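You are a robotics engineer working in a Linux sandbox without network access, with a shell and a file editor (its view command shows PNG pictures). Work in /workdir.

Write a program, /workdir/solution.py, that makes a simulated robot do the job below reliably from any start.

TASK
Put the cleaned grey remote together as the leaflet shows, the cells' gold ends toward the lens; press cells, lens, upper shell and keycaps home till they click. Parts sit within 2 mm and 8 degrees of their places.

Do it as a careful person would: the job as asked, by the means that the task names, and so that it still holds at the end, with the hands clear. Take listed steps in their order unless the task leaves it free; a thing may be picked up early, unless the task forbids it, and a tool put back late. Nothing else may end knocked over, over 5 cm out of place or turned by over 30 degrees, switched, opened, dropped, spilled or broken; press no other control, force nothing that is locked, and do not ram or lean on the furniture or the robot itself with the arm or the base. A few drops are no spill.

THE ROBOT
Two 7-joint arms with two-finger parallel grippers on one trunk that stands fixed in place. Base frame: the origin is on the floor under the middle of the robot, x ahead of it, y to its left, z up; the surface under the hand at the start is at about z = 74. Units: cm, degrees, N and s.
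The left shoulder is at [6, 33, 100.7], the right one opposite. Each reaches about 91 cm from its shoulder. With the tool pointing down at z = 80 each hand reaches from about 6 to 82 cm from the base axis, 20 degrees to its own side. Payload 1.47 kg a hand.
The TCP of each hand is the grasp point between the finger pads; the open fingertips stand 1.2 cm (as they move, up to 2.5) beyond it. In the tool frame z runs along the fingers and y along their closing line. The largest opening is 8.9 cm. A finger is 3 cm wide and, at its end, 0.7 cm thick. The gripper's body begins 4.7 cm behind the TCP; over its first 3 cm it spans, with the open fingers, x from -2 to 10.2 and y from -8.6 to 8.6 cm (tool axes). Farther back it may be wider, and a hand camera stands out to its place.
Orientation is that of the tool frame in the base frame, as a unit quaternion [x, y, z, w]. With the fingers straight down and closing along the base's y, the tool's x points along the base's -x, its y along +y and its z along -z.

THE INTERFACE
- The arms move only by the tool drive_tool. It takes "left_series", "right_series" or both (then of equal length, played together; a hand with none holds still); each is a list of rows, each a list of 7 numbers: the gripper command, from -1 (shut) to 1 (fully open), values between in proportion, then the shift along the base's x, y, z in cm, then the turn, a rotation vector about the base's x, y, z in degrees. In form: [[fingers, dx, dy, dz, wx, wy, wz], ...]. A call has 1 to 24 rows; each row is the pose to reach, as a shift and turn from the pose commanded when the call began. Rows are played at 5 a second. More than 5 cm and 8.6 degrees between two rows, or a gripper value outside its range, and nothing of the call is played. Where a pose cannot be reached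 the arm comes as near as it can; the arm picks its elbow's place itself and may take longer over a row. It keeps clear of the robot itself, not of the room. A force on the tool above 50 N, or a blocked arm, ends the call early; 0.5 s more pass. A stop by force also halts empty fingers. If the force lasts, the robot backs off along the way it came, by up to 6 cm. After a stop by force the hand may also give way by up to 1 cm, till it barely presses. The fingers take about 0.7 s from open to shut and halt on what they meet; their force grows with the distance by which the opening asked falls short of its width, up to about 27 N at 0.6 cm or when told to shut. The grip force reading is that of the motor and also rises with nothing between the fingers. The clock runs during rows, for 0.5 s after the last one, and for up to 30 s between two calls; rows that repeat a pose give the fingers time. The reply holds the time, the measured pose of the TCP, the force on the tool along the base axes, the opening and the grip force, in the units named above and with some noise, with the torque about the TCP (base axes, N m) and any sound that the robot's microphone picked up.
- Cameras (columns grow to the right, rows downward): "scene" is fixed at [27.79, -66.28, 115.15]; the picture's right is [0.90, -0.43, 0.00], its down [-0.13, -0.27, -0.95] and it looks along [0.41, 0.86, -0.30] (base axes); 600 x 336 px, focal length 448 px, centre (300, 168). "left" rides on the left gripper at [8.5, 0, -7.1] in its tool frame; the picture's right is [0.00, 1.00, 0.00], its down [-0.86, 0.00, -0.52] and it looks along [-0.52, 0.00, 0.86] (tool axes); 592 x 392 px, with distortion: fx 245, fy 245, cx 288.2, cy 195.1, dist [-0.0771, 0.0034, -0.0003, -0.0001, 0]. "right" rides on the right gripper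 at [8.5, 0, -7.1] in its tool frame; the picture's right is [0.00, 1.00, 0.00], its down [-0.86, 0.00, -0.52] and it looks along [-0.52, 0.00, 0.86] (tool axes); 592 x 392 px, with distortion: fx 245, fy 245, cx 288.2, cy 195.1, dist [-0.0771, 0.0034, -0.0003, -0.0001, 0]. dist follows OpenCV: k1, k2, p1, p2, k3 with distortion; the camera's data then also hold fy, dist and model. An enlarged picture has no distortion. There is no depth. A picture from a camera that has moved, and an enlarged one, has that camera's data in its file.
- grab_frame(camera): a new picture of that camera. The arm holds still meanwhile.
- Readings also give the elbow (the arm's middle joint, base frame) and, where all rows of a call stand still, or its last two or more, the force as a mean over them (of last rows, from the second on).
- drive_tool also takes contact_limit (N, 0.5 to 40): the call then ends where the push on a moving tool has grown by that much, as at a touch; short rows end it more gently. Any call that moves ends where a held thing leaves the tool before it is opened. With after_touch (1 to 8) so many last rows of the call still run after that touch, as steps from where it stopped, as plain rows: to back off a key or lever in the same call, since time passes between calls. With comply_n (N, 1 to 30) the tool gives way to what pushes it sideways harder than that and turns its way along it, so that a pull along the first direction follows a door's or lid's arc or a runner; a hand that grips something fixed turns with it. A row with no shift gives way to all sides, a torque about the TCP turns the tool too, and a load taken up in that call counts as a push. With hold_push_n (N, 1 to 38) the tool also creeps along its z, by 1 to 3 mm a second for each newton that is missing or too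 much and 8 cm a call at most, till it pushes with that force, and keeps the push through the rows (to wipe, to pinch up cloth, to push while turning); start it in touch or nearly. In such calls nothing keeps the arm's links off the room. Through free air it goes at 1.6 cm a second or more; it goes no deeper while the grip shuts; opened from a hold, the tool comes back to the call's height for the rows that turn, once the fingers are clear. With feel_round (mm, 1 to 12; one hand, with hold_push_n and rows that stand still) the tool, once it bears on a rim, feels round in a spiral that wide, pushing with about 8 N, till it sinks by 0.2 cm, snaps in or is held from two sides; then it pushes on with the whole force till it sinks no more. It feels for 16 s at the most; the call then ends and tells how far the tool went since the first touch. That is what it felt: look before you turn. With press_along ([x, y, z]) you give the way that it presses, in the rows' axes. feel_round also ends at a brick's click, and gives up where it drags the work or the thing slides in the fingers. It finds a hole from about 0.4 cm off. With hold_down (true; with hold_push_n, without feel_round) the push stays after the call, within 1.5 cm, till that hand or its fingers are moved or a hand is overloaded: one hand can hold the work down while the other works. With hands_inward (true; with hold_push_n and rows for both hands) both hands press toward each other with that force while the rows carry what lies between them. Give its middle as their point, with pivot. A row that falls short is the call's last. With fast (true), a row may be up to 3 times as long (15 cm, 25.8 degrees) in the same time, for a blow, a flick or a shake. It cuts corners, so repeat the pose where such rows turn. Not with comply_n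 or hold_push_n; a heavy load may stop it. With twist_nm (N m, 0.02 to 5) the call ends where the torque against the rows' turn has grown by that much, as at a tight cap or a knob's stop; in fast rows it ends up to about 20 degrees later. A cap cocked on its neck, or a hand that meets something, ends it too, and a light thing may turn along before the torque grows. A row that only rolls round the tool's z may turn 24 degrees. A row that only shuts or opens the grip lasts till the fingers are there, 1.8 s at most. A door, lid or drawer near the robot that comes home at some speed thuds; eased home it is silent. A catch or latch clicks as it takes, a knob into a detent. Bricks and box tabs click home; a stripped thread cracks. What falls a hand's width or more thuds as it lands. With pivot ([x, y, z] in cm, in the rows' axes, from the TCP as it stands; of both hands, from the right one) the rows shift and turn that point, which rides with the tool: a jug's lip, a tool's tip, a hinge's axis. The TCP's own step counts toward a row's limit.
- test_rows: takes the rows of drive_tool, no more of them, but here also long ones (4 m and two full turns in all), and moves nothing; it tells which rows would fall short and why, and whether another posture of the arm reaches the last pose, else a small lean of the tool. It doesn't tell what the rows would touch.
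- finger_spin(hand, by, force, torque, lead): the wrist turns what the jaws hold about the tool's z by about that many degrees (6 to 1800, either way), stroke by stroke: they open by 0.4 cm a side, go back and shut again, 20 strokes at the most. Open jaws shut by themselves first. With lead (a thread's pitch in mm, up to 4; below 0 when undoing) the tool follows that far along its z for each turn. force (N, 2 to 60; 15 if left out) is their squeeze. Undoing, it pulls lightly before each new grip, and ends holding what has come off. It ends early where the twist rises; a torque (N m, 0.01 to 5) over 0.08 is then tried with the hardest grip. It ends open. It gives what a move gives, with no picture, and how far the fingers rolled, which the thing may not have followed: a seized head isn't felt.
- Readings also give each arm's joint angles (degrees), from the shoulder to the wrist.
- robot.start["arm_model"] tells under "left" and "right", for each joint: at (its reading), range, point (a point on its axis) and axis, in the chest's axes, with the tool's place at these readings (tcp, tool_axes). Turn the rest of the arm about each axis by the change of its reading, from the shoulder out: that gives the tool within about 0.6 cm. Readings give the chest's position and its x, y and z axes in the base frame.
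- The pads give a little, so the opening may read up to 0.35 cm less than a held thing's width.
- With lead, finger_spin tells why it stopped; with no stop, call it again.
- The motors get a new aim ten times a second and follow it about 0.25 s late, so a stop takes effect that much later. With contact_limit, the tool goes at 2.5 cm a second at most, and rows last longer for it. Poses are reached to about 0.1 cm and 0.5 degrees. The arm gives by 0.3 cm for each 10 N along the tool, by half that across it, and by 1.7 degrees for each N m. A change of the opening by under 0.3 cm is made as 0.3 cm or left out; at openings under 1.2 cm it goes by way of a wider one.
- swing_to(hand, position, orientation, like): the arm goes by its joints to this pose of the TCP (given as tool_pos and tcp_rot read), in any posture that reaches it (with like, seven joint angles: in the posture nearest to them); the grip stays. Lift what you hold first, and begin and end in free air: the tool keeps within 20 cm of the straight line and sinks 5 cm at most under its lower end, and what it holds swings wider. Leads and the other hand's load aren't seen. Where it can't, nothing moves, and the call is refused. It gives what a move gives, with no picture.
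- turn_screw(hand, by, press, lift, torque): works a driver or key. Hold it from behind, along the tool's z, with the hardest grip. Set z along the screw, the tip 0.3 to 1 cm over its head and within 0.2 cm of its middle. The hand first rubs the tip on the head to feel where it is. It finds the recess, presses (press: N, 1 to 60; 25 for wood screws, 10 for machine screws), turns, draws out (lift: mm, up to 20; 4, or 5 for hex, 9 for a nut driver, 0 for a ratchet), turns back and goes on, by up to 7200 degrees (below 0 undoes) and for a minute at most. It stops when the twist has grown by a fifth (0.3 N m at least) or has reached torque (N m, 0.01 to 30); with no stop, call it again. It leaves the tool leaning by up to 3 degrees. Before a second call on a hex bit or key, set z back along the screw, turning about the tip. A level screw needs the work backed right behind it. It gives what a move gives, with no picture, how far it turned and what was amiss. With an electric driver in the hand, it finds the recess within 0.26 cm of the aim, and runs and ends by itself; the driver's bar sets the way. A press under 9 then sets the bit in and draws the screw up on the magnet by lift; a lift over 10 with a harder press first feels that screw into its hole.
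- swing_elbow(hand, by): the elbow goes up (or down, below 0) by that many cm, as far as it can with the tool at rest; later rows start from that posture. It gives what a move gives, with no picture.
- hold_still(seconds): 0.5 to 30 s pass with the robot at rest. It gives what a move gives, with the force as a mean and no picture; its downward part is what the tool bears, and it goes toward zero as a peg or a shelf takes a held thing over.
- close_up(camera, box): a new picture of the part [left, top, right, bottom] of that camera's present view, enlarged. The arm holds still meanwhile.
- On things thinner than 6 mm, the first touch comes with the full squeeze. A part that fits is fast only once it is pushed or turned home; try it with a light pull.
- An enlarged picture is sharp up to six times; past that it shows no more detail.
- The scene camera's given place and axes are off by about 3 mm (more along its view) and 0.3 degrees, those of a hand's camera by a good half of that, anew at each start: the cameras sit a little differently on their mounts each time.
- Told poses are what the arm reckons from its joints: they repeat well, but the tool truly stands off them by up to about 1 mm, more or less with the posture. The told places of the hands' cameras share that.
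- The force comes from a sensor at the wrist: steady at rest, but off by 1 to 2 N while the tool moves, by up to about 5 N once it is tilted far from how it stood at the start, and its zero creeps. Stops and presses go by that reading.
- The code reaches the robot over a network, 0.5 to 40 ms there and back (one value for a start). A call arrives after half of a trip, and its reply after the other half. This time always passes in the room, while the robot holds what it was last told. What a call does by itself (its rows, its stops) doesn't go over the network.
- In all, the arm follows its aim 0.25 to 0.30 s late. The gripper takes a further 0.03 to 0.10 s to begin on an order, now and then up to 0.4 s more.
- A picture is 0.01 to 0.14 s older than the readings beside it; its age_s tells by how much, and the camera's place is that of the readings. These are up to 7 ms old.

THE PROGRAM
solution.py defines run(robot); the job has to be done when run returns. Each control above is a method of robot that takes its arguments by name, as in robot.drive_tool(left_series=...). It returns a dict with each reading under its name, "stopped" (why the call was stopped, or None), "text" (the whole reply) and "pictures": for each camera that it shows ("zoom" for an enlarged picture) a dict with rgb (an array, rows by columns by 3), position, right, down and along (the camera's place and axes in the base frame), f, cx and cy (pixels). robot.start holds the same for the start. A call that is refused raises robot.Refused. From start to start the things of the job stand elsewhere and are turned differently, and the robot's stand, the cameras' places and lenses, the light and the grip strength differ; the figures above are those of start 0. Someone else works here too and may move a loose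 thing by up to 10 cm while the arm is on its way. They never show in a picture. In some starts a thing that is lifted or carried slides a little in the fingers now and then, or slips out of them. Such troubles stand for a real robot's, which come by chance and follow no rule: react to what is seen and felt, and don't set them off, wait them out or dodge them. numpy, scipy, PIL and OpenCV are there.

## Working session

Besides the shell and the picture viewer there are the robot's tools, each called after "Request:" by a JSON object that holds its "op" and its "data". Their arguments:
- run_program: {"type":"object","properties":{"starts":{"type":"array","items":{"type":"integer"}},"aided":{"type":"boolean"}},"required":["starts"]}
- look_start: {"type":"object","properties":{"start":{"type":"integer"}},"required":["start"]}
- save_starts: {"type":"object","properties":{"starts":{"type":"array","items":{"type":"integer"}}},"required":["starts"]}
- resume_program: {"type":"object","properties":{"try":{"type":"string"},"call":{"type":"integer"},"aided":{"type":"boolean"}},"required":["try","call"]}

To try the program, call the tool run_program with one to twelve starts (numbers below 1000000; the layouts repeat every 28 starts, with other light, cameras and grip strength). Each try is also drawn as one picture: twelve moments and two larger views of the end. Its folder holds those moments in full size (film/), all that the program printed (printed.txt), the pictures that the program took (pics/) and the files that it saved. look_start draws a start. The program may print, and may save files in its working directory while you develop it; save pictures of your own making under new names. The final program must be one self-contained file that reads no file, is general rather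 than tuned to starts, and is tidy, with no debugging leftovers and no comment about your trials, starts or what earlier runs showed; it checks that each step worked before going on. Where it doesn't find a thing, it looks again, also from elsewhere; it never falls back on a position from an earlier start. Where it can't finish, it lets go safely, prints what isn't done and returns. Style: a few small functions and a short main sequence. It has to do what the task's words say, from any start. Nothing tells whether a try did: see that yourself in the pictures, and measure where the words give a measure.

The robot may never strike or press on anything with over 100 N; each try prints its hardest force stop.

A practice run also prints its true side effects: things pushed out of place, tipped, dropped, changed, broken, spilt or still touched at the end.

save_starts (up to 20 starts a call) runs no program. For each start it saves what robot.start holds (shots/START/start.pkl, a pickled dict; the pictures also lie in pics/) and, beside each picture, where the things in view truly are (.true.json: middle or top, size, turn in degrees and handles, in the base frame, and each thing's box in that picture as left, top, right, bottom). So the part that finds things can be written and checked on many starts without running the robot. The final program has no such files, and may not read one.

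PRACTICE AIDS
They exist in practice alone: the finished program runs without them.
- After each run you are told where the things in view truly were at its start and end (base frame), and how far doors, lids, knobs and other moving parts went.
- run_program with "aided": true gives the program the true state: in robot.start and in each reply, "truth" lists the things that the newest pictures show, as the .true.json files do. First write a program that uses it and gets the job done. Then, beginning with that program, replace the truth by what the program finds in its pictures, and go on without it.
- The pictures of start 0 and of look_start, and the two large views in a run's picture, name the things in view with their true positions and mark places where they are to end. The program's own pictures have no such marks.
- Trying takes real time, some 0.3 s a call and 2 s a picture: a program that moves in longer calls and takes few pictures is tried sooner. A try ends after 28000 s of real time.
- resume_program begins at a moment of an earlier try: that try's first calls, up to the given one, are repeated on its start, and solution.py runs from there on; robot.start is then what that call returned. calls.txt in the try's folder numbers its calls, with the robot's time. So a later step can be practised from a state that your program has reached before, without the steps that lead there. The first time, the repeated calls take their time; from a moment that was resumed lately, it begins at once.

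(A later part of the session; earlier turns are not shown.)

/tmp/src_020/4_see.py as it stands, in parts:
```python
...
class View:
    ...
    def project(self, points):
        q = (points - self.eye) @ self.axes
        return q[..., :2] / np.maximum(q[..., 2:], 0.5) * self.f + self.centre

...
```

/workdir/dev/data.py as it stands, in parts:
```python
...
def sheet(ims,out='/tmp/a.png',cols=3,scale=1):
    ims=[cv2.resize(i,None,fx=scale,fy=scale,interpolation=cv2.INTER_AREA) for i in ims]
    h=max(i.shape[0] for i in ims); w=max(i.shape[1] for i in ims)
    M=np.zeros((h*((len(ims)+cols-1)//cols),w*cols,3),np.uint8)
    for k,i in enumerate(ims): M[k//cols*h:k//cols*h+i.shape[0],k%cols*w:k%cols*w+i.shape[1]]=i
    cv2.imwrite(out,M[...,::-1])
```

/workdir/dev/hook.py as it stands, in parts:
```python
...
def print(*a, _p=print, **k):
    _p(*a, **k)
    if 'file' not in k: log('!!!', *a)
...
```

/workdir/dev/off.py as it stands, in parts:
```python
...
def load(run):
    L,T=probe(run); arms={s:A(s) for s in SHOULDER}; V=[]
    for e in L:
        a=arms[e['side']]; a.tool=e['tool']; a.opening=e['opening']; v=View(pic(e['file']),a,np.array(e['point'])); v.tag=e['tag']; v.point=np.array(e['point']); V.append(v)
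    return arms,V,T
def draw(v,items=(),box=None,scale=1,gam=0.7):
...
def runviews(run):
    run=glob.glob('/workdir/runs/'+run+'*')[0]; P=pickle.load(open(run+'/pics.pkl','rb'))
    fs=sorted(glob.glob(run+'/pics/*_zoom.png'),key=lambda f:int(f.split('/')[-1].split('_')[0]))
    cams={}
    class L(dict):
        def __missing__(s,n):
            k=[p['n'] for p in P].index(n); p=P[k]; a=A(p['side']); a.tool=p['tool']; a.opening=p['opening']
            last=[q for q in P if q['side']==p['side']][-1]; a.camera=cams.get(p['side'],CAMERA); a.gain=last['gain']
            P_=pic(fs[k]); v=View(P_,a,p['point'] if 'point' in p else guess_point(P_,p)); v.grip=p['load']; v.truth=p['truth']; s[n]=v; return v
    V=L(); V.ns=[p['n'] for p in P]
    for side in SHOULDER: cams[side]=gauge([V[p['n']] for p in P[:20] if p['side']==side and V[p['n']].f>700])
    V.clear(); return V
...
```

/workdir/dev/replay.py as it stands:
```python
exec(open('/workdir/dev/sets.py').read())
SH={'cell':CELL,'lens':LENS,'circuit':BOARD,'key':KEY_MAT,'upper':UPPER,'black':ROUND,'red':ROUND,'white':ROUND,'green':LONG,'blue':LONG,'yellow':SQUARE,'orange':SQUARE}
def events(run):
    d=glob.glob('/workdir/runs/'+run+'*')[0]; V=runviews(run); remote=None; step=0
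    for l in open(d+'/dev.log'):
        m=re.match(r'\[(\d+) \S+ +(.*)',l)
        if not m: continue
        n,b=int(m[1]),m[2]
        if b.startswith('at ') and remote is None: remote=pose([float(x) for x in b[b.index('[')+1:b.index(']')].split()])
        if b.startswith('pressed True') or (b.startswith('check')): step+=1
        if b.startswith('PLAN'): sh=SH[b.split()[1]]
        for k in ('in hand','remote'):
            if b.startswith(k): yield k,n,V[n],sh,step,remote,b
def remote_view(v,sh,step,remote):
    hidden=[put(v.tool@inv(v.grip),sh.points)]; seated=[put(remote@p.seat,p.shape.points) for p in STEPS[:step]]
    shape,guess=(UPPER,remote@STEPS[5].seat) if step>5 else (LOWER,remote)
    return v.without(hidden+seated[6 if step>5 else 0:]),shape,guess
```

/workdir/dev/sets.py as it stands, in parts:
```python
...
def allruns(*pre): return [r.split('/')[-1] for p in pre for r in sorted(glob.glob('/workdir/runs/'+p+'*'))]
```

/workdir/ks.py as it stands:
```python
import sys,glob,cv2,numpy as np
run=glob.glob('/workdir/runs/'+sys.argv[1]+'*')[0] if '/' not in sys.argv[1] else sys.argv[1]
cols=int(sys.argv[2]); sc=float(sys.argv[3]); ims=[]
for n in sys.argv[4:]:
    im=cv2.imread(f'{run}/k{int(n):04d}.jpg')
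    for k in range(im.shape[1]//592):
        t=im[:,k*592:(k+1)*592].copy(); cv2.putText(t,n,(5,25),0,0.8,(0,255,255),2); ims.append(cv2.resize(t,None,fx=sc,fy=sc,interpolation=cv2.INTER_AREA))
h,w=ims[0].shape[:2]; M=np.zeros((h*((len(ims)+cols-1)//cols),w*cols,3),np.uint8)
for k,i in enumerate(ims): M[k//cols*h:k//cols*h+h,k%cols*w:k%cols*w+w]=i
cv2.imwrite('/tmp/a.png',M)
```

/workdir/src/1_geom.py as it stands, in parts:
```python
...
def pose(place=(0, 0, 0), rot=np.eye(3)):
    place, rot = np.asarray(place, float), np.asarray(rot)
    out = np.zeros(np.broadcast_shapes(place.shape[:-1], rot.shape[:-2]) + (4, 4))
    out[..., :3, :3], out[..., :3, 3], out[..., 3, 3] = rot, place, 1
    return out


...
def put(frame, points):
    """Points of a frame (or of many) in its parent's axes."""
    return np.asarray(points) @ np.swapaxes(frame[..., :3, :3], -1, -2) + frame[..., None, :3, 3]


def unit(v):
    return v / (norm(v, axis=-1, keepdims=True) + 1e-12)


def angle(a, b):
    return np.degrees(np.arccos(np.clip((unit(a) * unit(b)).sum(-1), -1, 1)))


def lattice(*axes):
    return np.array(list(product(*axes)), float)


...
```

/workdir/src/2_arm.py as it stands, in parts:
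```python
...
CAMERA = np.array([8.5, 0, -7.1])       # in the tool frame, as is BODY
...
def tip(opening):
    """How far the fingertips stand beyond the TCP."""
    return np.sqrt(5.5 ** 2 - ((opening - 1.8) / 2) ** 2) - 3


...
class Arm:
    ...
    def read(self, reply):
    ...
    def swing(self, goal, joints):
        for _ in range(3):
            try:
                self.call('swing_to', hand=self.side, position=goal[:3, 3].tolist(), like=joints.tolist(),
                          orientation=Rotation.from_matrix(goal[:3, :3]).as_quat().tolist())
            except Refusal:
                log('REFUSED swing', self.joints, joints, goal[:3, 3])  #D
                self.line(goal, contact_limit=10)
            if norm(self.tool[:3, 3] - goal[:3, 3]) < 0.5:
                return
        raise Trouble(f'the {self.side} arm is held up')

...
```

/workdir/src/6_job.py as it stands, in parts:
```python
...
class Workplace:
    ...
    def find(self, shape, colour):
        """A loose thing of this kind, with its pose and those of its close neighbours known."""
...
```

View /tmp/a.png

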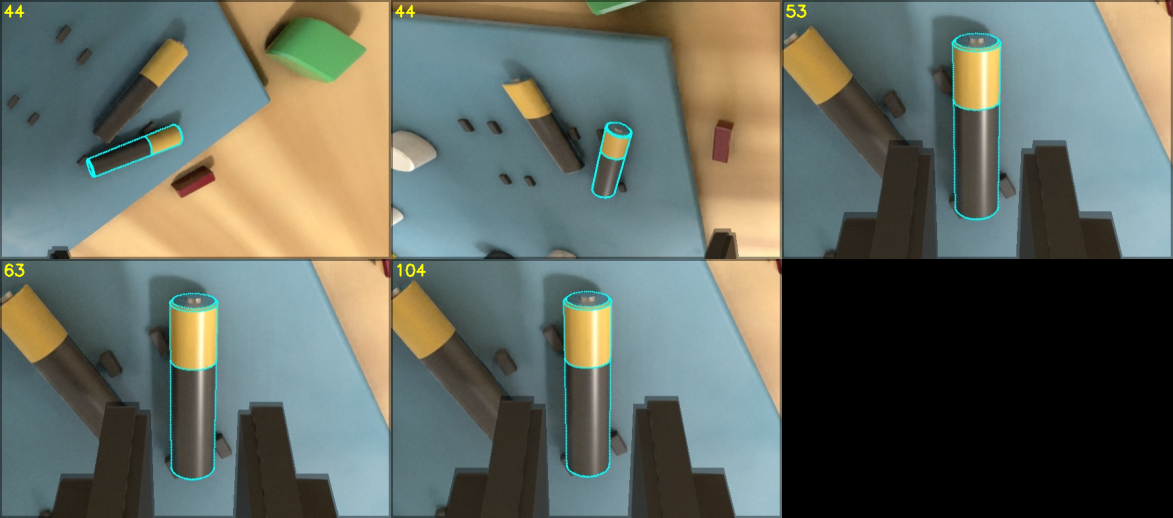

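```bash
cd /workdir && sed -n '/^\[8[0-9] /,/^\[34[0-9] /p' runs/021_start133/dev.log | grep -v "spots\|region" | sed 's/stopped in row.*/STOPPED/; s/black and gold //' | cut -c1-130 | head -75
```

```text
[80 88s] relook [-0.02  0.07  0.  ] q 0.71 cover 2.80
[85 95s] descend [-0.06  0.03 -0.03] [ 0.2  0.6 -0.3] None
[86 96s] closed 1.02 [ 0.2  0.6 -0.3]
[89 99s] in hand [0.   0.01 0.  ] q 0.76 [0.   0.01 0.  ] pitch 0.2 q 0.76
[90 99s] remote [-0.07 -0.13  0.  ] [ 0.    0.   -0.08] q 0.68 d 0.07
[93 106s] descend [ 0.08 -0.02  0.01] [1.3 0.8 0.4] STOPPED
[93 106s] short 0.01 rest 0.99
[100 116s] descend [0.03 0.06 0.55] [0.  0.4 0.8] STOPPED
[100 116s] pressed False [0.03 0.06 0.55] [0.  0.1 0.9] 0
[101 117s] !!! cell: it does not click home
[106 121s] small gold [1.04 1.04 4.35] n 2 tilt 81 q 0.51 ev 125 14
[108 125s] small gold [1.04 1.04 4.35] n 3 tilt 87 q 0.50 ev 207 68
[111 132s] small gold [1.04 1.04 4.35] n 4 tilt 91 q 0.73 ev 509 71
[111 132s]    truth cell [59.0, 13.9, 76.7] err [-0.09 -0.02 -0.04] tilt 4 91
[111 132s] in seat? [ 0.02 -0.13  0.89] [ 0.04 -0.11  0.98]
[111 132s] PLAN cell left cost 2.7 w 1.044 direct True [0.   0.   2.19] tilts 15 0
[114 137s] relook [ 0.03  0.05 -0.  ] q 0.84 cover 1.37
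[120 145s] descend [0.05 0.03 0.28] [ 0.1 -0.1  0.5] STOPPED
[120 145s] !!! cell: the fingers met something on their way down
[125 149s] small gold [1.04 1.04 4.35] n 2 tilt 79 q 0.35 ev 82 22
[127 153s] small gold [1.04 1.04 4.35] n 3 tilt 106 q 0.32 ev 40 21
[160 188s] small gold [1.04 1.04 4.35] n 2 tilt 84 q 0.54 ev 96 -69
[162 192s] small gold [1.04 1.04 4.35] n 3 tilt 91 q 0.72 ev 368 -34
[162 192s]    truth cell [59.0, 13.9, 76.7] err [-0.08 -0.03 -0.04] tilt 4 91
[162 192s] in seat? [ 0.03 -0.14  0.88] [ 0.05 -0.13  0.98]
[162 192s] PLAN cell left cost 3.6 w 1.044 direct True [0.   0.   2.04] tilts 15 0
[166 201s] relook [0.02 0.   0.  ] q 0.82 cover 1.32
[169 207s] descend [-0.03  0.01  0.42] [0.1 0.4 1.3] STOPPED
[169 207s] !!! cell: the fingers met something on their way down
[174 212s] small gold [1.04 1.04 4.35] n 2 tilt 59 q 0.29 ev 11 -34
[176 217s] small gold [1.04 1.04 4.35] n 3 tilt 94 q 0.59 ev 248 10
[178 221s] small gold [1.04 1.04 4.35] n 4 tilt 95 q 0.58 ev 348 4
[180 226s] small gold [1.04 1.04 4.35] n 5 tilt 97 q 0.52 ev 296 -20
[210 257s] small gold [1.04 1.04 4.35] n 2 tilt 86 q 0.55 ev 96 -12
[212 261s] small gold [1.04 1.04 4.35] n 3 tilt 91 q 0.69 ev 308 -21
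[212 261s]    truth cell [59.0, 13.9, 76.7] err [-0.09 -0.02 -0.02] tilt 4 91
[212 261s] in seat? [ 0.02 -0.12  0.91] [ 0.04 -0.11  0.99]
[212 261s] PLAN cell left cost 3.5 w 1.044 direct True [0.   0.   2.11] tilts 15 0
[216 270s] relook [ 0.08 -0.01  0.  ] q 0.84 cover 1.33
[219 277s] descend [-0.    0.11  0.32] [ 0.1 -0.1  0.9] STOPPED
[219 277s] !!! cell: the fingers met something on their way down
[224 281s] small gold [1.04 1.04 4.35] n 2 tilt 100 q 0.37 ev 139 96
[226 286s] small gold [1.04 1.04 4.35] n 3 tilt 91 q 0.80 ev 475 -43
[226 286s]    truth cell [59.0, 13.9, 76.7] err [-0.   -0.04 -0.07] tilt 4 91
[226 286s] in seat? [ 0.11 -0.16  0.87] [ 0.12 -0.12  0.93]
[226 286s] PLAN cell left cost 3.0 w 1.044 direct True [0.   0.   2.11] tilts 15 0
[228 290s] relook [0.02 0.01 0.  ] q 0.86 cover 1.37
[234 298s] descend [0.03 0.06 0.35] [ 0.2 -0.1  0.7] STOPPED
[234 298s] !!! cell: the fingers met something on their way down
[239 303s] small gold [1.04 1.04 4.35] n 2 tilt 113 q 0.32 ev 7 4
[243 310s] small gold [1.04 1.04 4.35] n 3 tilt 101 q 0.46 ev 122 30
[275 340s] small gold [1.04 1.04 4.35] n 2 tilt 87 q 0.61 ev 113 -130
[279 347s] small gold [1.04 1.04 4.35] n 3 tilt 91 q 0.69 ev 288 -35
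[279 347s]    truth cell [59.0, 13.9, 76.7] err [-0.05 -0.02 -0.01] tilt 4 91
[279 347s] in seat? [ 0.05 -0.12  0.92] [ 0.07 -0.11  1.01]
[279 347s] PLAN cell left cost 3.5 w 1.044 direct True [0.6  0.   2.11] tilts 15 0
[283 356s] relook [ 0.06  0.02 -0.  ] q 0.83 cover 1.43
[289 364s] descend [-0.02 -0.01 -0.04] [ 0.1 -0.1  0.5] None
[290 366s] closed 0.0 [0.2 1.  3.3]
[291 367s] !!! cell: the fingers missed it
[296 371s] small gold [1.04 1.04 4.35] n 2 tilt 67 q 0.33 ev 41 17
[298 376s] small gold [1.04 1.04 4.35] n 3 tilt 98 q 0.49 ev 160 33
[328 406s] small gold [1.04 1.04 4.35] n 2 tilt 90 q 0.58 ev 131 -5
[330 410s] small gold [1.04 1.04 4.35] n 3 tilt 87 q 0.55 ev 186 -3
[333 417s] small gold [1.04 1.04 4.35] n 4 tilt 90 q 0.71 ev 439 -17
[333 417s]    truth cell [59.0, 13.9, 76.1] err [-0.01 -0.05 -0.06] tilt 5 90
[333 417s] in seat? [ 0.1  -0.16  0.3 ] [ 0.11 -0.15  0.33]
[341 432s] descend [ 0.02 -0.   -0.15] [0.  0.2 0.7] STOPPED
```

```bash
cd /workdir && grep -E "^\[(7[0-9]|9[0-9]) " runs/021_start133/dev.log | sed 's/stopped in row.*/STOPPED/' | cut -c1-150; python3 ks.py 021_start133 3 0.66 80 89 90 114 127
```

```text
[72 77s]    heard snap
[72 77s] pressed True [-0.05 -0.08 -0.48] [2.1 0.9 7.5] 1.25
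[73 79s] HOME cell
[77 84s] small gold [1.04 1.04 4.35] n 2 tilt 107 q 0.75 ev 196 -80
[77 84s]    truth black and gold cell [75.0, -16.1, 75.1] err [-0.03  0.03 -0.  ] tilt 18 107
[77 84s] PLAN cell right cost 2.4 w 1.044 direct True [-0.6   0.    2.04] tilts 5 22
[90 99s] remote [-0.07 -0.13  0.  ] [ 0.    0.   -0.08] q 0.68 d 0.07
[93 106s] descend [ 0.08 -0.02  0.01] [1.3 0.8 0.4] STOPPED
[93 106s] short 0.01 rest 0.99
```

View /tmp/a.png

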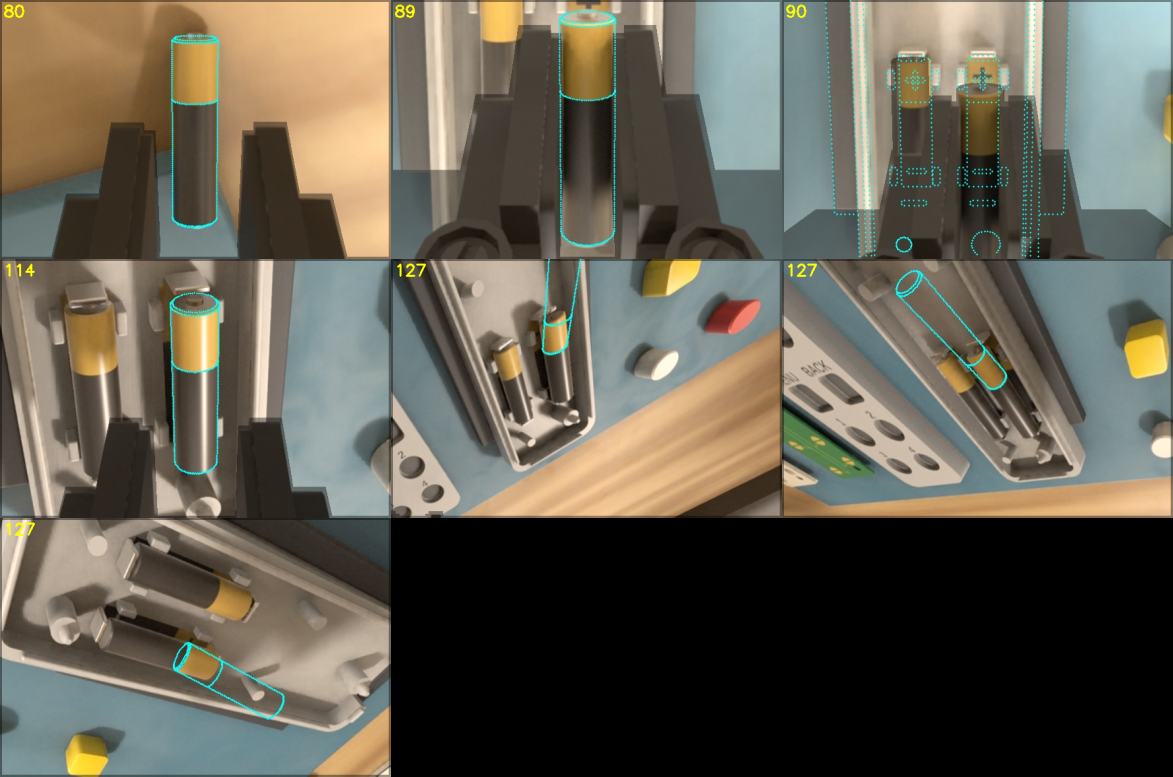

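```bash
cd /workdir && cat > /tmp/q2.py <<'E'
exec(open('/workdir/dev/replay.py').read())
V=runviews('021_start133')
ns=[n for n in V.ns if 100<n<=228]
P=np.array([59,13.9,76.4]); ims=[]
for n in (104,106,108,111,114,127,162,226):
    if n in V.ns:
        v=V[n]; ims.append(draw(v,box=(P,190),scale=min(3,62/v.scale)))
sheet(ims,cols=3)
print(ns)
E
OMP_NUM_THREADS=1 python3 /tmp/q2.py; sed -n 88,97p runs/021_start133/calls.txt | cut -c1-100
```

```text
[104, 106, 108, 111, 114, 123, 125, 127, 130, 132, 134, 136, 138, 140, 144, 146, 148, 150, 152, 154, 156, 160, 162, 166, 172, 174, 176, 178, 180, 183, 185, 187, 189, 191, 193, 196, 198, 200, 202, 204, 206, 208, 210, 212, 216, 222, 224, 226, 228]
88 99.3 s swing_to
89 99.3 s close_up
90 99.5 s close_up
91 101.1 s drive_tool
92 101.8 s drive_tool
93 105.9 s drive_tool
94 107.0 s drive_tool
95 108.4 s drive_tool
96 109.6 s drive_tool
97 110.9 s swing_to
```

View /tmp/a.png

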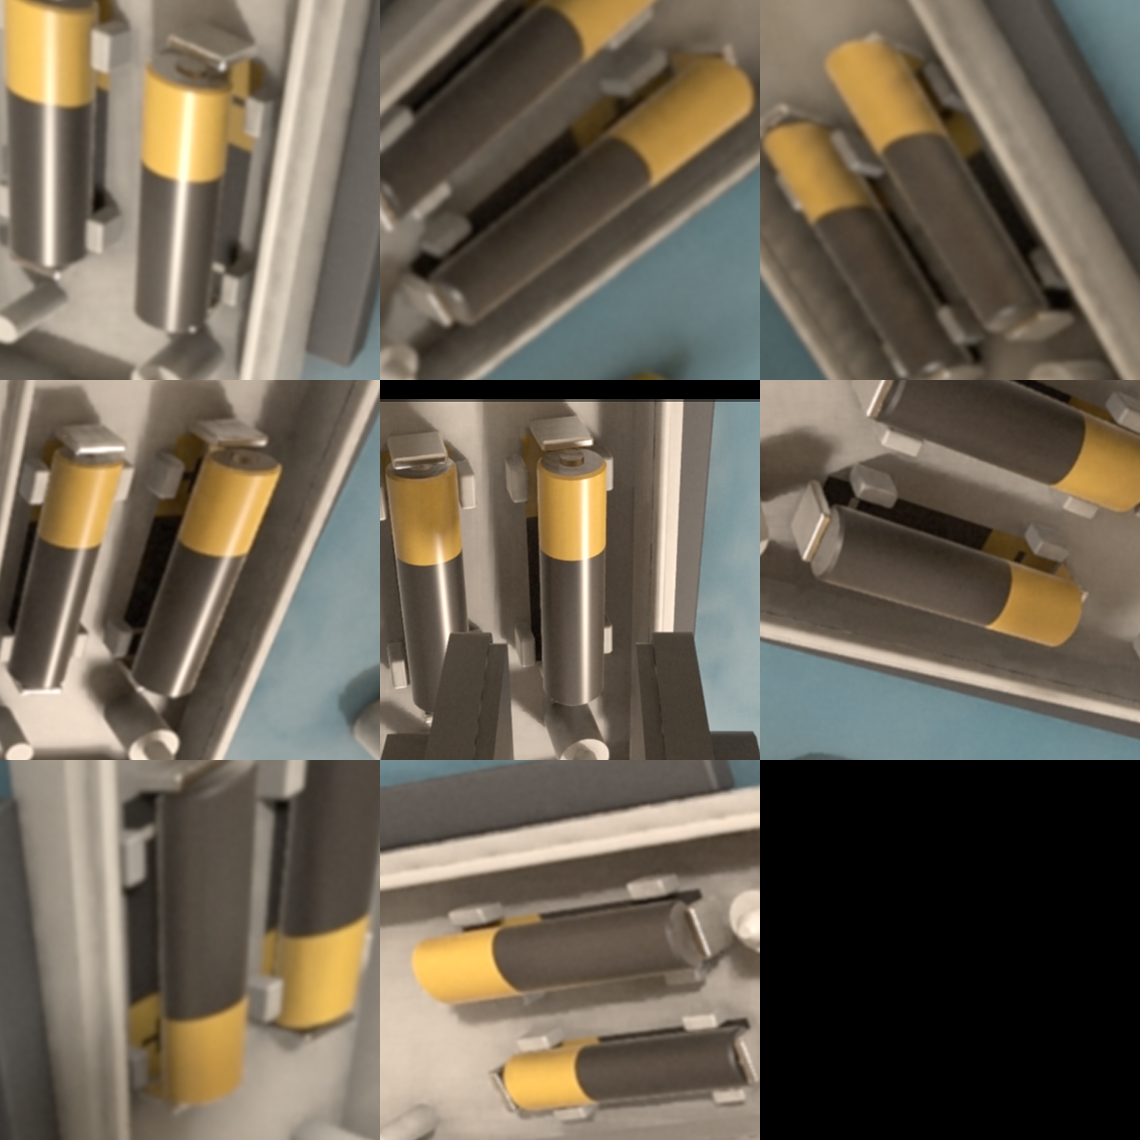

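```bash
cd /workdir && cat > /tmp/q3.py <<'E'
exec(open('/workdir/dev/replay.py').read())
V=runviews('021_start133')
R=pose([62,15,74.9])
for n,short in ((114,.28),(166,.42),(216,.32),(228,.35),(283,0)):
    v=V[n]; T=v.tool; ac=T[:3,1]; way=unit(ac*ac[2]-Z); G=inv(R)@pose((3.5-short)*way)@T
    y=v.opening/2; z=tip(v.opening)
    print(n,'open',v.opening,'z axis',G[:3,2].round(2),'y axis',G[:3,1].round(2))
    for s in(1,-1): print('  ',put(G,[[-1.4,s*y,z-.1],[1.4,s*y,z-.1],[-1.4,s*(y+.7),z],[1.4,s*(y+.7),z]]).round(2).tolist())
E
OMP_NUM_THREADS=1 python3 /tmp/q3.py; grep -h "^\[\(40\|41\) " runs/021_start133/dev.log | cut -c1-100
```

```text
114 open 1.6 z axis [-0.02 -0.26 -0.97] y axis [ 0.01 -0.97  0.26]
   [[-4.53, -1.89, 2.02], [-1.73, -1.88, 1.96], [-4.53, -2.59, 2.11], [-1.73, -2.58, 2.05]]
   [[-4.54, -0.34, 1.61], [-1.75, -0.33, 1.55], [-4.55, 0.31, 1.33], [-1.75, 0.32, 1.27]]
166 open 1.6 z axis [-0.02 -0.26 -0.97] y axis [ 0.01 -0.97  0.26]
   [[-4.53, -1.81, 2.02], [-1.73, -1.8, 1.96], [-4.52, -2.52, 2.1], [-1.72, -2.5, 2.04]]
   [[-4.54, -0.27, 1.6], [-1.75, -0.25, 1.54], [-4.55, 0.38, 1.32], [-1.75, 0.4, 1.26]]
216 open 1.6 z axis [-0.02 -0.26 -0.97] y axis [ 0.   -0.97  0.26]
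   [[-4.51, -1.79, 2.02], [-1.72, -1.79, 1.97], [-4.51, -2.49, 2.1], [-1.71, -2.49, 2.05]]
   [[-4.52, -0.24, 1.61], [-1.72, -0.24, 1.56], [-4.53, 0.41, 1.33], [-1.73, 0.41, 1.28]]
228 open 1.6 z axis [-0.01 -0.26 -0.97] y axis [ 0.01 -0.97  0.26]
   [[-4.33, -1.82, 2.01], [-1.53, -1.8, 1.97], [-4.32, -2.53, 2.09], [-1.52, -2.5, 2.05]]
   [[-4.34, -0.28, 1.6], [-1.55, -0.25, 1.56], [-4.35, 0.37, 1.32], [-1.55, 0.4, 1.29]]
283 open 1.6 z axis [-0.02 -0.26 -0.97] y axis [ 0.   -0.97  0.26]
   [[-5.07, -2.02, 1.76], [-2.27, -2.03, 1.7], [-5.07, -2.73, 1.85], [-2.27, -2.73, 1.79]]
   [[-5.08, -0.48, 1.34], [-2.28, -0.48, 1.29], [-5.08, 0.17, 1.07], [-2.28, 0.17, 1.01]]
[40 34s] big [17.6  5.8  2.4] [61.93 15.09 74.85] q 0.69 ev 636 114
[40 34s]    at [61.92 15.08 74.9 ] tilt 0
```

```bash
cd /workdir && sed -n '/^\[18[0-9] /,/^\[25[0-9] /p' runs/021_start129/dev.log | grep -v "spots" | sed 's/stopped in row.*/STOPPED/; s/black and gold //' | cut -c1-130 | head -40; ls runs/021_start129/k02*; python3 ks.py 021_start129 3 0.66 204 207 223
```

```text
[181 227s] descend [-0.08  0.02 -0.03] [-0.1  0.1 -0.1] None
[182 229s] closed 4.41 [-0.2  0.1  0. ]
[185 231s] in hand [ 0.   -0.01  0.04] q 0.86 [-0.02 -0.01  0.07] pitch 0.1 q 0.87
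[186 231s] remote [ 0.07  0.22 -0.  ] [ 0.   -0.   -0.16] q 0.74 d -0.01
[190 238s] descend [ 0.07 -0.04  0.54] [-0.5  0.5  1.3] STOPPED
[190 238s] short 0.54 rest 0.14
[193 240s] in hand [0.   0.01 0.02] q 0.87 [-0.01  0.01  0.04] pitch -0.0 q 0.87
[194 240s] remote [-0.05 -0.13  0.  ] [ 0.   -0.   -0.16] q 0.76 d 0.02
[195 242s]    STOP drive_tool STOPPED
[195 242s] !!! circuit board: it slipped out of the fingers
[200 248s] big [15.   4.4  0.2] [61.99  9.74 79.52] q 0.45 ev -36 -65
[202 251s] big [15.   4.4  0.2] [62.26  9.75 79.65] q 0.51 ev 15 7
[204 253s] big [15.   4.4  0.2] [62.1   9.68 79.91] q 0.48 ev -28 -64
[204 253s]    at [62.1   9.68 79.91] tilt 5
[204 253s] PLAN circuit board left cost 4.4 w 4.4 direct True [-0.   -0.    2.04] tilts 5 0
[207 257s] relook [-0.09 -0.08 -0.  ] q 0.44 cover 1.00
[212 265s] descend [-0.07 -0.03  0.  ] [-0.1  0.3 -0.2] None
[213 266s] closed 0.0 [-0.1  0.3  0. ]
[214 268s] !!! circuit board: the fingers missed it
[219 272s] big [15.   4.4  0.2] [62.23  9.52 79.8 ] q 0.46 ev -28 -32
[221 274s] big [15.   4.4  0.2] [62.24  9.61 79.72] q 0.41 ev -104 -105
[223 277s] big [15.   4.4  0.2] [62.21  9.54 79.77] q 0.45 ev -76 -79
[249 300s] region [89.7   6.95 75.2 ] 841 0.01
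[249 300s] region [62.04 11.23 75.2 ] 168 0.36
[249 300s] region [62.06 19.85 75.2 ] 104 0.0
[249 300s] region [62.13 36.14 75.2 ] 71 0.0
[274 324s] region [89.09  5.76 75.2 ] 775 0.01
[274 324s] region [61.99 11.18 75.2 ] 168 0.33
[274 324s] region [62.1  19.84 75.2 ] 104 0.0
[274 324s] region [62.1  36.11 75.2 ] 70 0.0
[299 347s] region [89.73  6.54 75.2 ] 841 0.01
[299 347s] region [62.06 11.21 75.2 ] 168 0.33
[299 347s] region [62.11 19.85 75.2 ] 103 0.0
[299 347s] region [62.09 36.11 75.2 ] 70 0.0
[299 347s] !!! a part is nowhere to be seen; not done: circuit board, key mat, upper shell, black keycap, red keycap, green keycap
[303 358s] !!! seated 3 calls 303 robot s 358 real s 445
runs/021_start129/k0204.jpg
runs/021_start129/k0207.jpg
runs/021_start129/k0223.jpg
```

View /tmp/a.png

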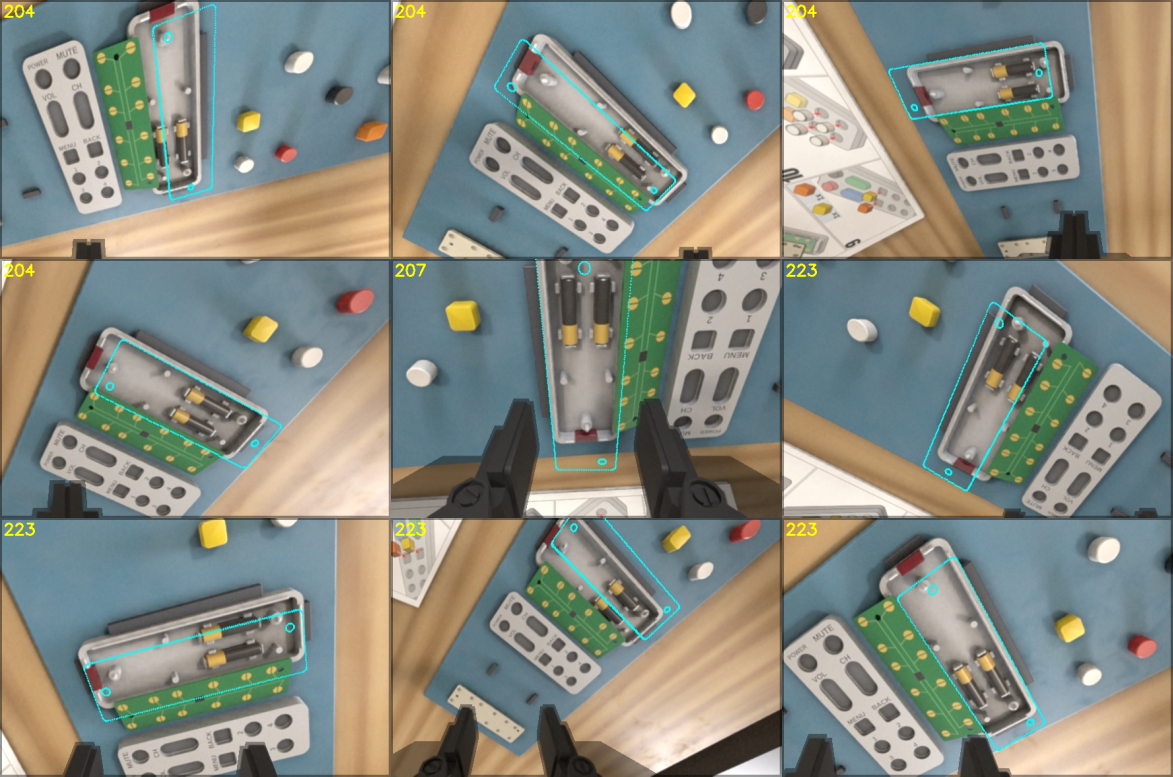

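```bash
cd /workdir && for r in 122 115 133; do echo == $r; python3 - $r <<'E'
import sys,re
L=open(f'/workdir/runs/021_start{sys.argv[1]}/dev.log').read().split('\n'); out=''
for l in L:
    b=re.sub(r'\s+',' ',l[l.find(']')+1:]).replace('[ ','[').strip(); n=l[1:l.find(' ')]
    if b.startswith('PLAN'): name=' '.join(b.split()[1:4])[:22]
    if b.startswith('in hand'): out=f'{n} {name:22s} hand '+b[8:b.index(']')+1]
    if b.startswith('remote'): out+=' rem '+b[7:b.index(']')+1]+b[b.index(' q'):]
    if b.startswith('descend') and out: d=b[8:b.index(']')+1]
    if b.startswith('short'): print(out,'end',d); out=''
E
done
```

```text
== 122
73 cell left cost         hand [0. 0.02 0.01] rem [0.01 -0.1 -0. ] q 0.75 d -0.01 end [-0.01 0.04 -0.04]
111 cell right cost        hand [0.04 0.02 0.03] rem [-0.07 -0.02 0. ] q 0.70 d 0.08 end [0.02 0.01 0.04]
154 lens right cost        hand [0.01 0.01 -0.01] rem [-0.07 -0.09 -0. ] q 0.58 d -0.01 end [-0.03 0.04 0.42]
190 circuit board left     hand [0.03 -0. 0.04] rem [0.04 0.29 -0. ] q 0.72 d 0.02 end [-0.01 -0. 0.53]
198 circuit board left     hand [-0. -0. 0.02] rem [-0.04 -0.01 0. ] q 0.76 d 0.02 end [0.04 -0.01 0.16]
224 key mat left           hand [-0.01 0.02 -0. ] rem [0.07 0.11 0. ] q 0.81 d 0.10 end [0.05 -0.01 0.24]
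252 upper shell left       hand [-0.01 -0. 0.03] rem [0.01 -0. -0. ] q 0.85 d -0.00 end [0.06 -0.05 0.03]
287 black keycap left      hand [0.01 0.02 0. ] rem [0.03 0.15 0. ] q 0.83 d 0.03 end [-0.01 -0. 0.3 ]
295 black keycap left      hand [0. 0.01 -0.01] rem [-0.05 -0.06 -0. ] q 0.84 d -0.02 end [0. 0. 0.04]
329 red keycap left        hand [-0.03 0.01 -0.02] rem [-0.05 -0.03 0. ] q 0.85 d 0.00 end [0.04 -0.07 0.02]
415 green keycap left      hand [-0.01 0.01 0. ] rem [0.02 0.06 -0. ] q 0.90 d -0.02 end [-0.05 -0.02 0.16]
458 blue keycap left       hand [-0.03 -0. 0.04] rem [-0.1 -0.03 -0. ] q 0.88 d -0.05 end [0.01 -0.07 0. ]
495 yellow keycap left     hand [-0.02 0. 0.02] rem [-0.11 -0.24 -0. ] q 0.88 d -0.04 end [0.02 0.01 0.28]
502 yellow keycap left     hand [-0.02 0.01 0. ] rem [-0.05 -0.04 0. ] q 0.91 d -0.01 end [0.03 0.03 0.2 ]
512 yellow keycap left     hand [0.01 -0.01 0.01] rem [0.05 -0.01 -0. ] q 0.90 d -0.03 end [0.09 0.03 -0.01]
545 orange keycap left     hand [-0.02 0. 0.01] rem [-0.08 0.01 0. ] q 0.89 d 0.02 end [0.08 -0.02 0. ]
585 white keycap right     hand [0.04 0.02 -0.01] rem [-0.04 -0.05 0. ] q 0.79 d 0.12 end [-0.04 0.01 0.03]
626 white keycap left      hand [0.01 0.02 0.01] rem [-0.18 -0.29 -0. ] q 0.79 d -0.05 end [0.02 0.03 0.26]
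633 white keycap left      hand [-0.03 -0. -0.01] rem [-0.04 -0.05 0. ] q 0.74 d -0.01 end [-0.01 -0.03 0.23]
643 white keycap left      hand [0.01 0. 0. ] rem [0.02 -0.04 0. ] q 0.75 d 0.02 end [0.02 0.01 0.04]
681 white keycap left      hand [0.02 0.03 -0.01] rem [-0.04 -0.04 -0. ] q 0.92 d -0.02 end [0.04 0.01 0.06]
716 white keycap right     hand [-0.01 0.01 -0.02] rem [0.03 -0.07 0. ] q 0.89 d 0.05 end [-0.03 0.01 0. ]
== 115
114 cell right cost        hand [-0.05 0.01 -0.01] rem [0.05 -0.06 0. ] q 0.78 d 0.09 end [0.04 0.02 0.08]
147 cell right cost        hand [0.04 0. -0. ] rem [0.02 -0.06 0. ] q 0.72 d 0.07 end [0.05 0.04 0.06]
233 lens left cost         hand [-0.05 0. 0.05] rem [0.06 -0.13 0. ] q 0.60 d 0.05 end [0.04 0. 0.65]
266 circuit board left     hand [-0.07 -0.03 0.02] rem [0.01 -0.05 0. ] q 0.68 d 0.08 end [-0.01 0.04 0.27]
291 key mat left           hand [-0.08 -0.02 -0.03] rem [0.01 0.04 0. ] q 0.75 d 0.09 end [0.05 -0.05 0.13]
319 upper shell left       hand [0. -0.01 -0.01] rem [0.09 -0.04 -0. ] q 0.81 d 0.01 end [0.04 -0.02 0.06]
351 black keycap left      hand [-0. -0.02 -0.02] rem [-0.03 -0.15 0. ] q 0.73 d 0.05 end [0.01 0. 0.04]
378 red keycap left        hand [0.02 -0. -0.02] rem [0.07 -0.11 -0. ] q 0.78 d -0.02 end [0.03 -0.02 0.03]
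448 green keycap left      hand [-0.05 -0.02 -0.02] rem [-0.04 -0.05 0. ] q 0.84 d 0.15 end [0.02 0.05 0.06]
486 blue keycap left       hand [-0.03 -0.01 -0.01] rem [0.01 -0.01 0. ] q 0.86 d 0.07 end [0.01 -0.02 0.05]
518 yellow keycap left     hand [-0.01 -0.01 -0.01] rem [-0.07 -0.19 0. ] q 0.81 d 0.09 end [0. 0.03 0.26]
525 yellow keycap left     hand [0. 0. -0.] rem [0.04 -0.06 0. ] q 0.83 d 0.07 end [-0.04 -0.05 0.23]
532 yellow keycap left     hand [0. 0.02 -0. ] rem [0.08 -0.13 0. ] q 0.81 d 0.05 end [0.01 0.01 0.03]
566 orange keycap left     hand [0.01 0.01 0. ] rem [-0. -0.11 0. ] q 0.84 d 0.05 end [0.04 0.05 0.03]
602 white keycap left      hand [0.03 -0.01 -0.03] rem [-0. 0.01 0. ] q 0.86 d 0.06 end [0.01 0. 0.06]
632 white keycap left      hand [-0. 0. -0.03] rem [0. -0.05 0. ] q 0.71 d 0.07 end [0.04 -0.02 0.03]
668 white keycap left      hand [0.04 -0. -0.02] rem [0.05 0.01 0. ] q 0.86 d 0.02 end [0.05 -0.01 0.04]
702 white keycap left      hand [-0.02 0. -0.02] rem [0.04 -0.06 0. ] q 0.74 d 0.03 end [0.03 0.01 0.67]
712 white keycap left      hand [0. -0.01 -0.02] rem [0.07 -0.06 -0. ] q 0.72 d 0.00 end [0. 0.02 0.69]
722 white keycap left      hand [0.02 -0. -0. ] rem [0.08 -0.03 -0. ] q 0.71 d 0.01 end [0.04 -0.03 0.07]
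== 133
56 cell right cost        hand [0.02 0.02 -0.02] rem [0.14 -0.07 0. ] q 0.81 d 0.09 end [-0.09 0. 0.08]
89 cell right cost        hand [0. 0.01 0. ] rem [-0.07 -0.13 0. ] q 0.68 d 0.07 end [0.08 -0.02 0.01]
389 lens left cost         hand [-0.03 -0.03 0.06] rem [0.11 -0.07 0. ] q 0.67 d 0.05 end [-0.02 0.03 0.55]
422 circuit board left     hand [-0.12 -0.02 0.02] rem [0.09 0.1 0. ] q 0.73 d 0.05 end [0.01 -0.12 0.09]
465 key mat left           hand [-0.12 0.01 0.01] rem [-0.07 -0.02 0. ] q 0.77 d 0.06 end [0.04 -0.01 0.25]
491 upper shell left       hand [-0.05 -0.01 0.02] rem [0.09 0.07 -0. ] q 0.84 d 0.01 end [0.03 -0.06 0.01]
523 black keycap left      hand [0.03 -0.01 -0.01] rem [0.05 -0.26 -0. ] q 0.74 d 0.03 end [0.03 -0.02 0.3 ]
532 black keycap left      hand [0. 0.02 -0. ] rem [0.09 -0.07 -0. ] q 0.76 d 0.00 end [0.01 -0.06 0.05]
563 red keycap left        hand [0.08 0. 0. ] rem [0.12 -0.06 -0. ] q 0.86 d -0.02 end [0.05 -0.01 0.03]
597 green keycap left      hand [-0. -0.01 0.08] rem [0.15 -0.06 -0. ] q 0.89 d 0.03 end [-0.03 -0.03 0.19]
648 blue keycap left       hand [-0.04 -0.01 0.02] rem [0.2 -0.04 0. ] q 0.88 d 0.09 end [-0.01 0.02 0.22]
657 blue keycap left       hand [-0.03 -0. 0.01] rem [0.15 -0.07 -0. ] q 0.91 d -0.00 end [0.08 -0. 0.21]
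664 blue keycap left       hand [-0.01 -0.01 0. ] rem [0.15 -0.09 -0. ] q 0.90 d 0.00 end [0.02 -0.06 0.01]
702 yellow keycap left     hand [-0.03 -0.01 0.01] rem [0.09 -0.02 -0. ] q 0.90 d -0.01 end [-0.04 -0.03 -0. ]
733 orange keycap left     hand [-0.02 -0.01 0.03] rem [0.12 -0.1 -0. ] q 0.87 d -0.06 end [0.04 0.01 0.19]
768 white keycap left      hand [0. -0. -0.01] rem [0.09 -0.09 -0. ] q 0.91 d -0.01 end [0.01 -0.06 0.03]
798 white keycap left      hand [0.04 -0.01 -0.02] rem [0.06 -0.11 -0. ] q 0.74 d -0.01 end [-0.02 0. 0.01]
835 white keycap left      hand [-0.03 0.02 -0.01] rem [0.1 -0.12 -0. ] q 0.89 d -0.00 end [0.02 0.03 0.04]
872 white keycap left      hand [0.02 -0. 0. ] rem [0.1 -0.09 -0. ] q 0.75 d 0.01 end [-0.02 0.02 0.05]
```

```bash
cd /workdir && cat > /tmp/q4.py <<'E'
exec(open('/workdir/dev/replay.py').read())
import json
for run,ns in (('021_start122',(190,191,198,199,287,288,295,296,495,496,502,503,626,627,633,634)),('021_start129',(185,186,193,194)),('021_start130',(279,280))):
    d='/workdir/runs/'+run; P=pickle.load(open(d+'/pics.pkl','rb')); fs=sorted(glob.glob(d+'/pics/*_zoom.json'),key=lambda f:int(f.split('/')[-1].split('_')[0]))
    E={}
    for p,f in zip(P,fs):
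        j=json.load(open(f)); E[p['n']]=(np.array(j['position'])-put(p['tool'],[CAMERA])[0],j.get('age_s'),angle(np.array(j['along']),p['tool'][:3,:3]@[-.517,0,.856]),p['side'])
    a=np.array([norm(e[0]) for e in E.values()]); print(run,np.percentile(a,[10,50,75,90,100]).round(2))
    for n in ns: print('  ',n,E[n][0].round(2),E[n][1],round(E[n][2],2))
print(list(j))
E
OMP_NUM_THREADS=1 python3 /tmp/q4.py
```

```text
021_start122 [0.06 0.09 0.11 0.12 0.28]
   190 [-0.01 -0.11 -0.04] 0.033 0.04
   191 [-0.04 -0.27 -0.04] 0.04 0.14
   198 [ 0.04 -0.02 -0.04] 0.048 0.01
   199 [ 0.04 -0.02 -0.03] 0.022 0.01
   287 [ 0.03 -0.02 -0.06] 0.048 0.04
   288 [-0.07 -0.23 -0.07] 0.028 0.08
   295 [ 0.04 -0.02 -0.05] 0.051 0.09
   296 [ 0.04 -0.02 -0.04] 0.044 0.09
   495 [ 0.07  0.04 -0.02] 0.025 0.07
   496 [ 0.13  0.19 -0.05] 0.045 0.03
   502 [ 0.05 -0.01 -0.05] 0.051 0.04
   503 [ 0.05 -0.01 -0.06] 0.027 0.04
   626 [ 0.07  0.05 -0.03] 0.032 0.1
   627 [ 0.18  0.18 -0.04] 0.049 0.15
   633 [ 0.01 -0.03 -0.08] 0.032 0.05
   634 [ 0.01 -0.04 -0.08] 0.032 0.05
021_start129 [0.05 0.09 0.11 0.12 0.21]
   185 [-0.05 -0.02 -0.05] 0.034 0.02
   186 [-0.11 -0.18 -0.05] 0.031 0.1
   193 [-0.02  0.08 -0.04] 0.023 0.01
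   194 [-0.    0.2  -0.05] 0.043 0.08
021_start130 [0.05 0.08 0.09 0.1  0.27]
   279 [ 0.03  0.05 -0.06] 0.036 0.03
   280 [ 0.12  0.22 -0.09] 0.033 0.04
['position', 'right', 'down', 'along', 'f', 'cx', 'cy', 'age_s']
```

```bash
cd /workdir && cat > /tmp/q5.py <<'E'
exec(open('/workdir/dev/replay.py').read())
for run in allruns('021'):
    V=runviews(run); T={}
    for n in V.ns[:20]:
        for t in V[n].truth or []: T.setdefault(t['name'],t)
    out=''
    up=np.array(T['upper remote shell']['centre']); km=np.array(T['cream key mat']['centre'])
    S=dict(up=up+lattice(np.arange(-8,8,.3),[-2.6,0,2.6],[.75]),km=km+lattice(np.arange(-7,7,.3),[-1.9,0,1.9],[.15]),low=up+lattice(np.arange(0,5,.3),[-10.5,-9.8,-9.1],[-.4]),cap=up+[-8,-17.8,.55]+lattice([-.3,0,.3],[-.3,0,.3],[0]))
    for k,P in S.items():
        C=[]
        for n in V.ns[:20]:
            v=V[n]
            if v.f>700: continue
            uv=v.project(P).round().astype(int); ok=(uv>3).all(1)&(uv<[588,388]).all(1)
            if ok.mean()>.8: 
                c=np.median(v.rgb[uv[ok,1],uv[ok,0]],0)*v.arm.gain; C.append([(c[0]-c[2])/c.sum(),(c[1]-c[2])/c.sum(),c.sum()])
        C=np.array(C); out+=f' {k} r-b {C[:,0].min():.3f}-{C[:,0].max():.3f} g-b {C[:,1].min():.3f}-{C[:,1].max():.3f} |' if len(C) else ''
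    print(run[9:],out)
E
OMP_NUM_THREADS=1 python3 /tmp/q5.py
```

```text
115  up r-b 0.104-0.104 g-b 0.051-0.051 | km r-b 0.152-0.152 g-b 0.083-0.083 | low r-b 0.101-0.101 g-b 0.046-0.047 | cap r-b 0.113-0.113 g-b 0.055-0.055 |
122  up r-b 0.111-0.114 g-b 0.049-0.050 | km r-b 0.166-0.166 g-b 0.085-0.085 | low r-b 0.112-0.112 g-b 0.049-0.049 | cap r-b 0.124-0.126 g-b 0.057-0.062 |
123  up r-b 0.104-0.104 g-b 0.047-0.047 | km r-b 0.155-0.156 g-b 0.082-0.083 | low r-b 0.104-0.109 g-b 0.045-0.052 | cap r-b 0.140-0.147 g-b 0.068-0.070 |
125  up r-b 0.108-0.121 g-b 0.049-0.053 | km r-b 0.154-0.155 g-b 0.084-0.085 | low r-b 0.106-0.114 g-b 0.048-0.050 | cap r-b 0.124-0.124 g-b 0.057-0.057 |
127  up r-b 0.100-0.100 g-b 0.044-0.044 | km r-b 0.151-0.152 g-b 0.077-0.078 | low r-b 0.097-0.099 g-b 0.043-0.044 | cap r-b 0.126-0.157 g-b 0.059-0.075 |
129  up r-b 0.100-0.103 g-b 0.047-0.049 | km r-b 0.157-0.157 g-b 0.085-0.085 | low r-b 0.101-0.101 g-b 0.046-0.046 | cap r-b 0.114-0.117 g-b 0.054-0.057 |
130  up r-b 0.103-0.103 g-b 0.044-0.044 | km r-b 0.162-0.166 g-b 0.087-0.089 | low r-b 0.099-0.108 g-b 0.043-0.047 | cap r-b 0.134-0.134 g-b 0.060-0.062 |
133  up r-b 0.105-0.123 g-b 0.047-0.057 | km r-b 0.153-0.153 g-b 0.079-0.079 | low r-b 0.101-0.103 g-b 0.044-0.046 | cap r-b 0.110-0.112 g-b 0.054-0.054 |
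134  up r-b 0.112-0.118 g-b 0.048-0.051 | km r-b 0.159-0.161 g-b 0.078-0.079 | low r-b 0.116-0.116 g-b 0.046-0.050 | cap r-b 0.130-0.130 g-b 0.058-0.058 |
135  up r-b 0.109-0.109 g-b 0.048-0.048 | km r-b 0.165-0.166 g-b 0.085-0.088 | low r-b 0.103-0.117 g-b 0.036-0.052 | cap r-b 0.128-0.128 g-b 0.054-0.054 |
```

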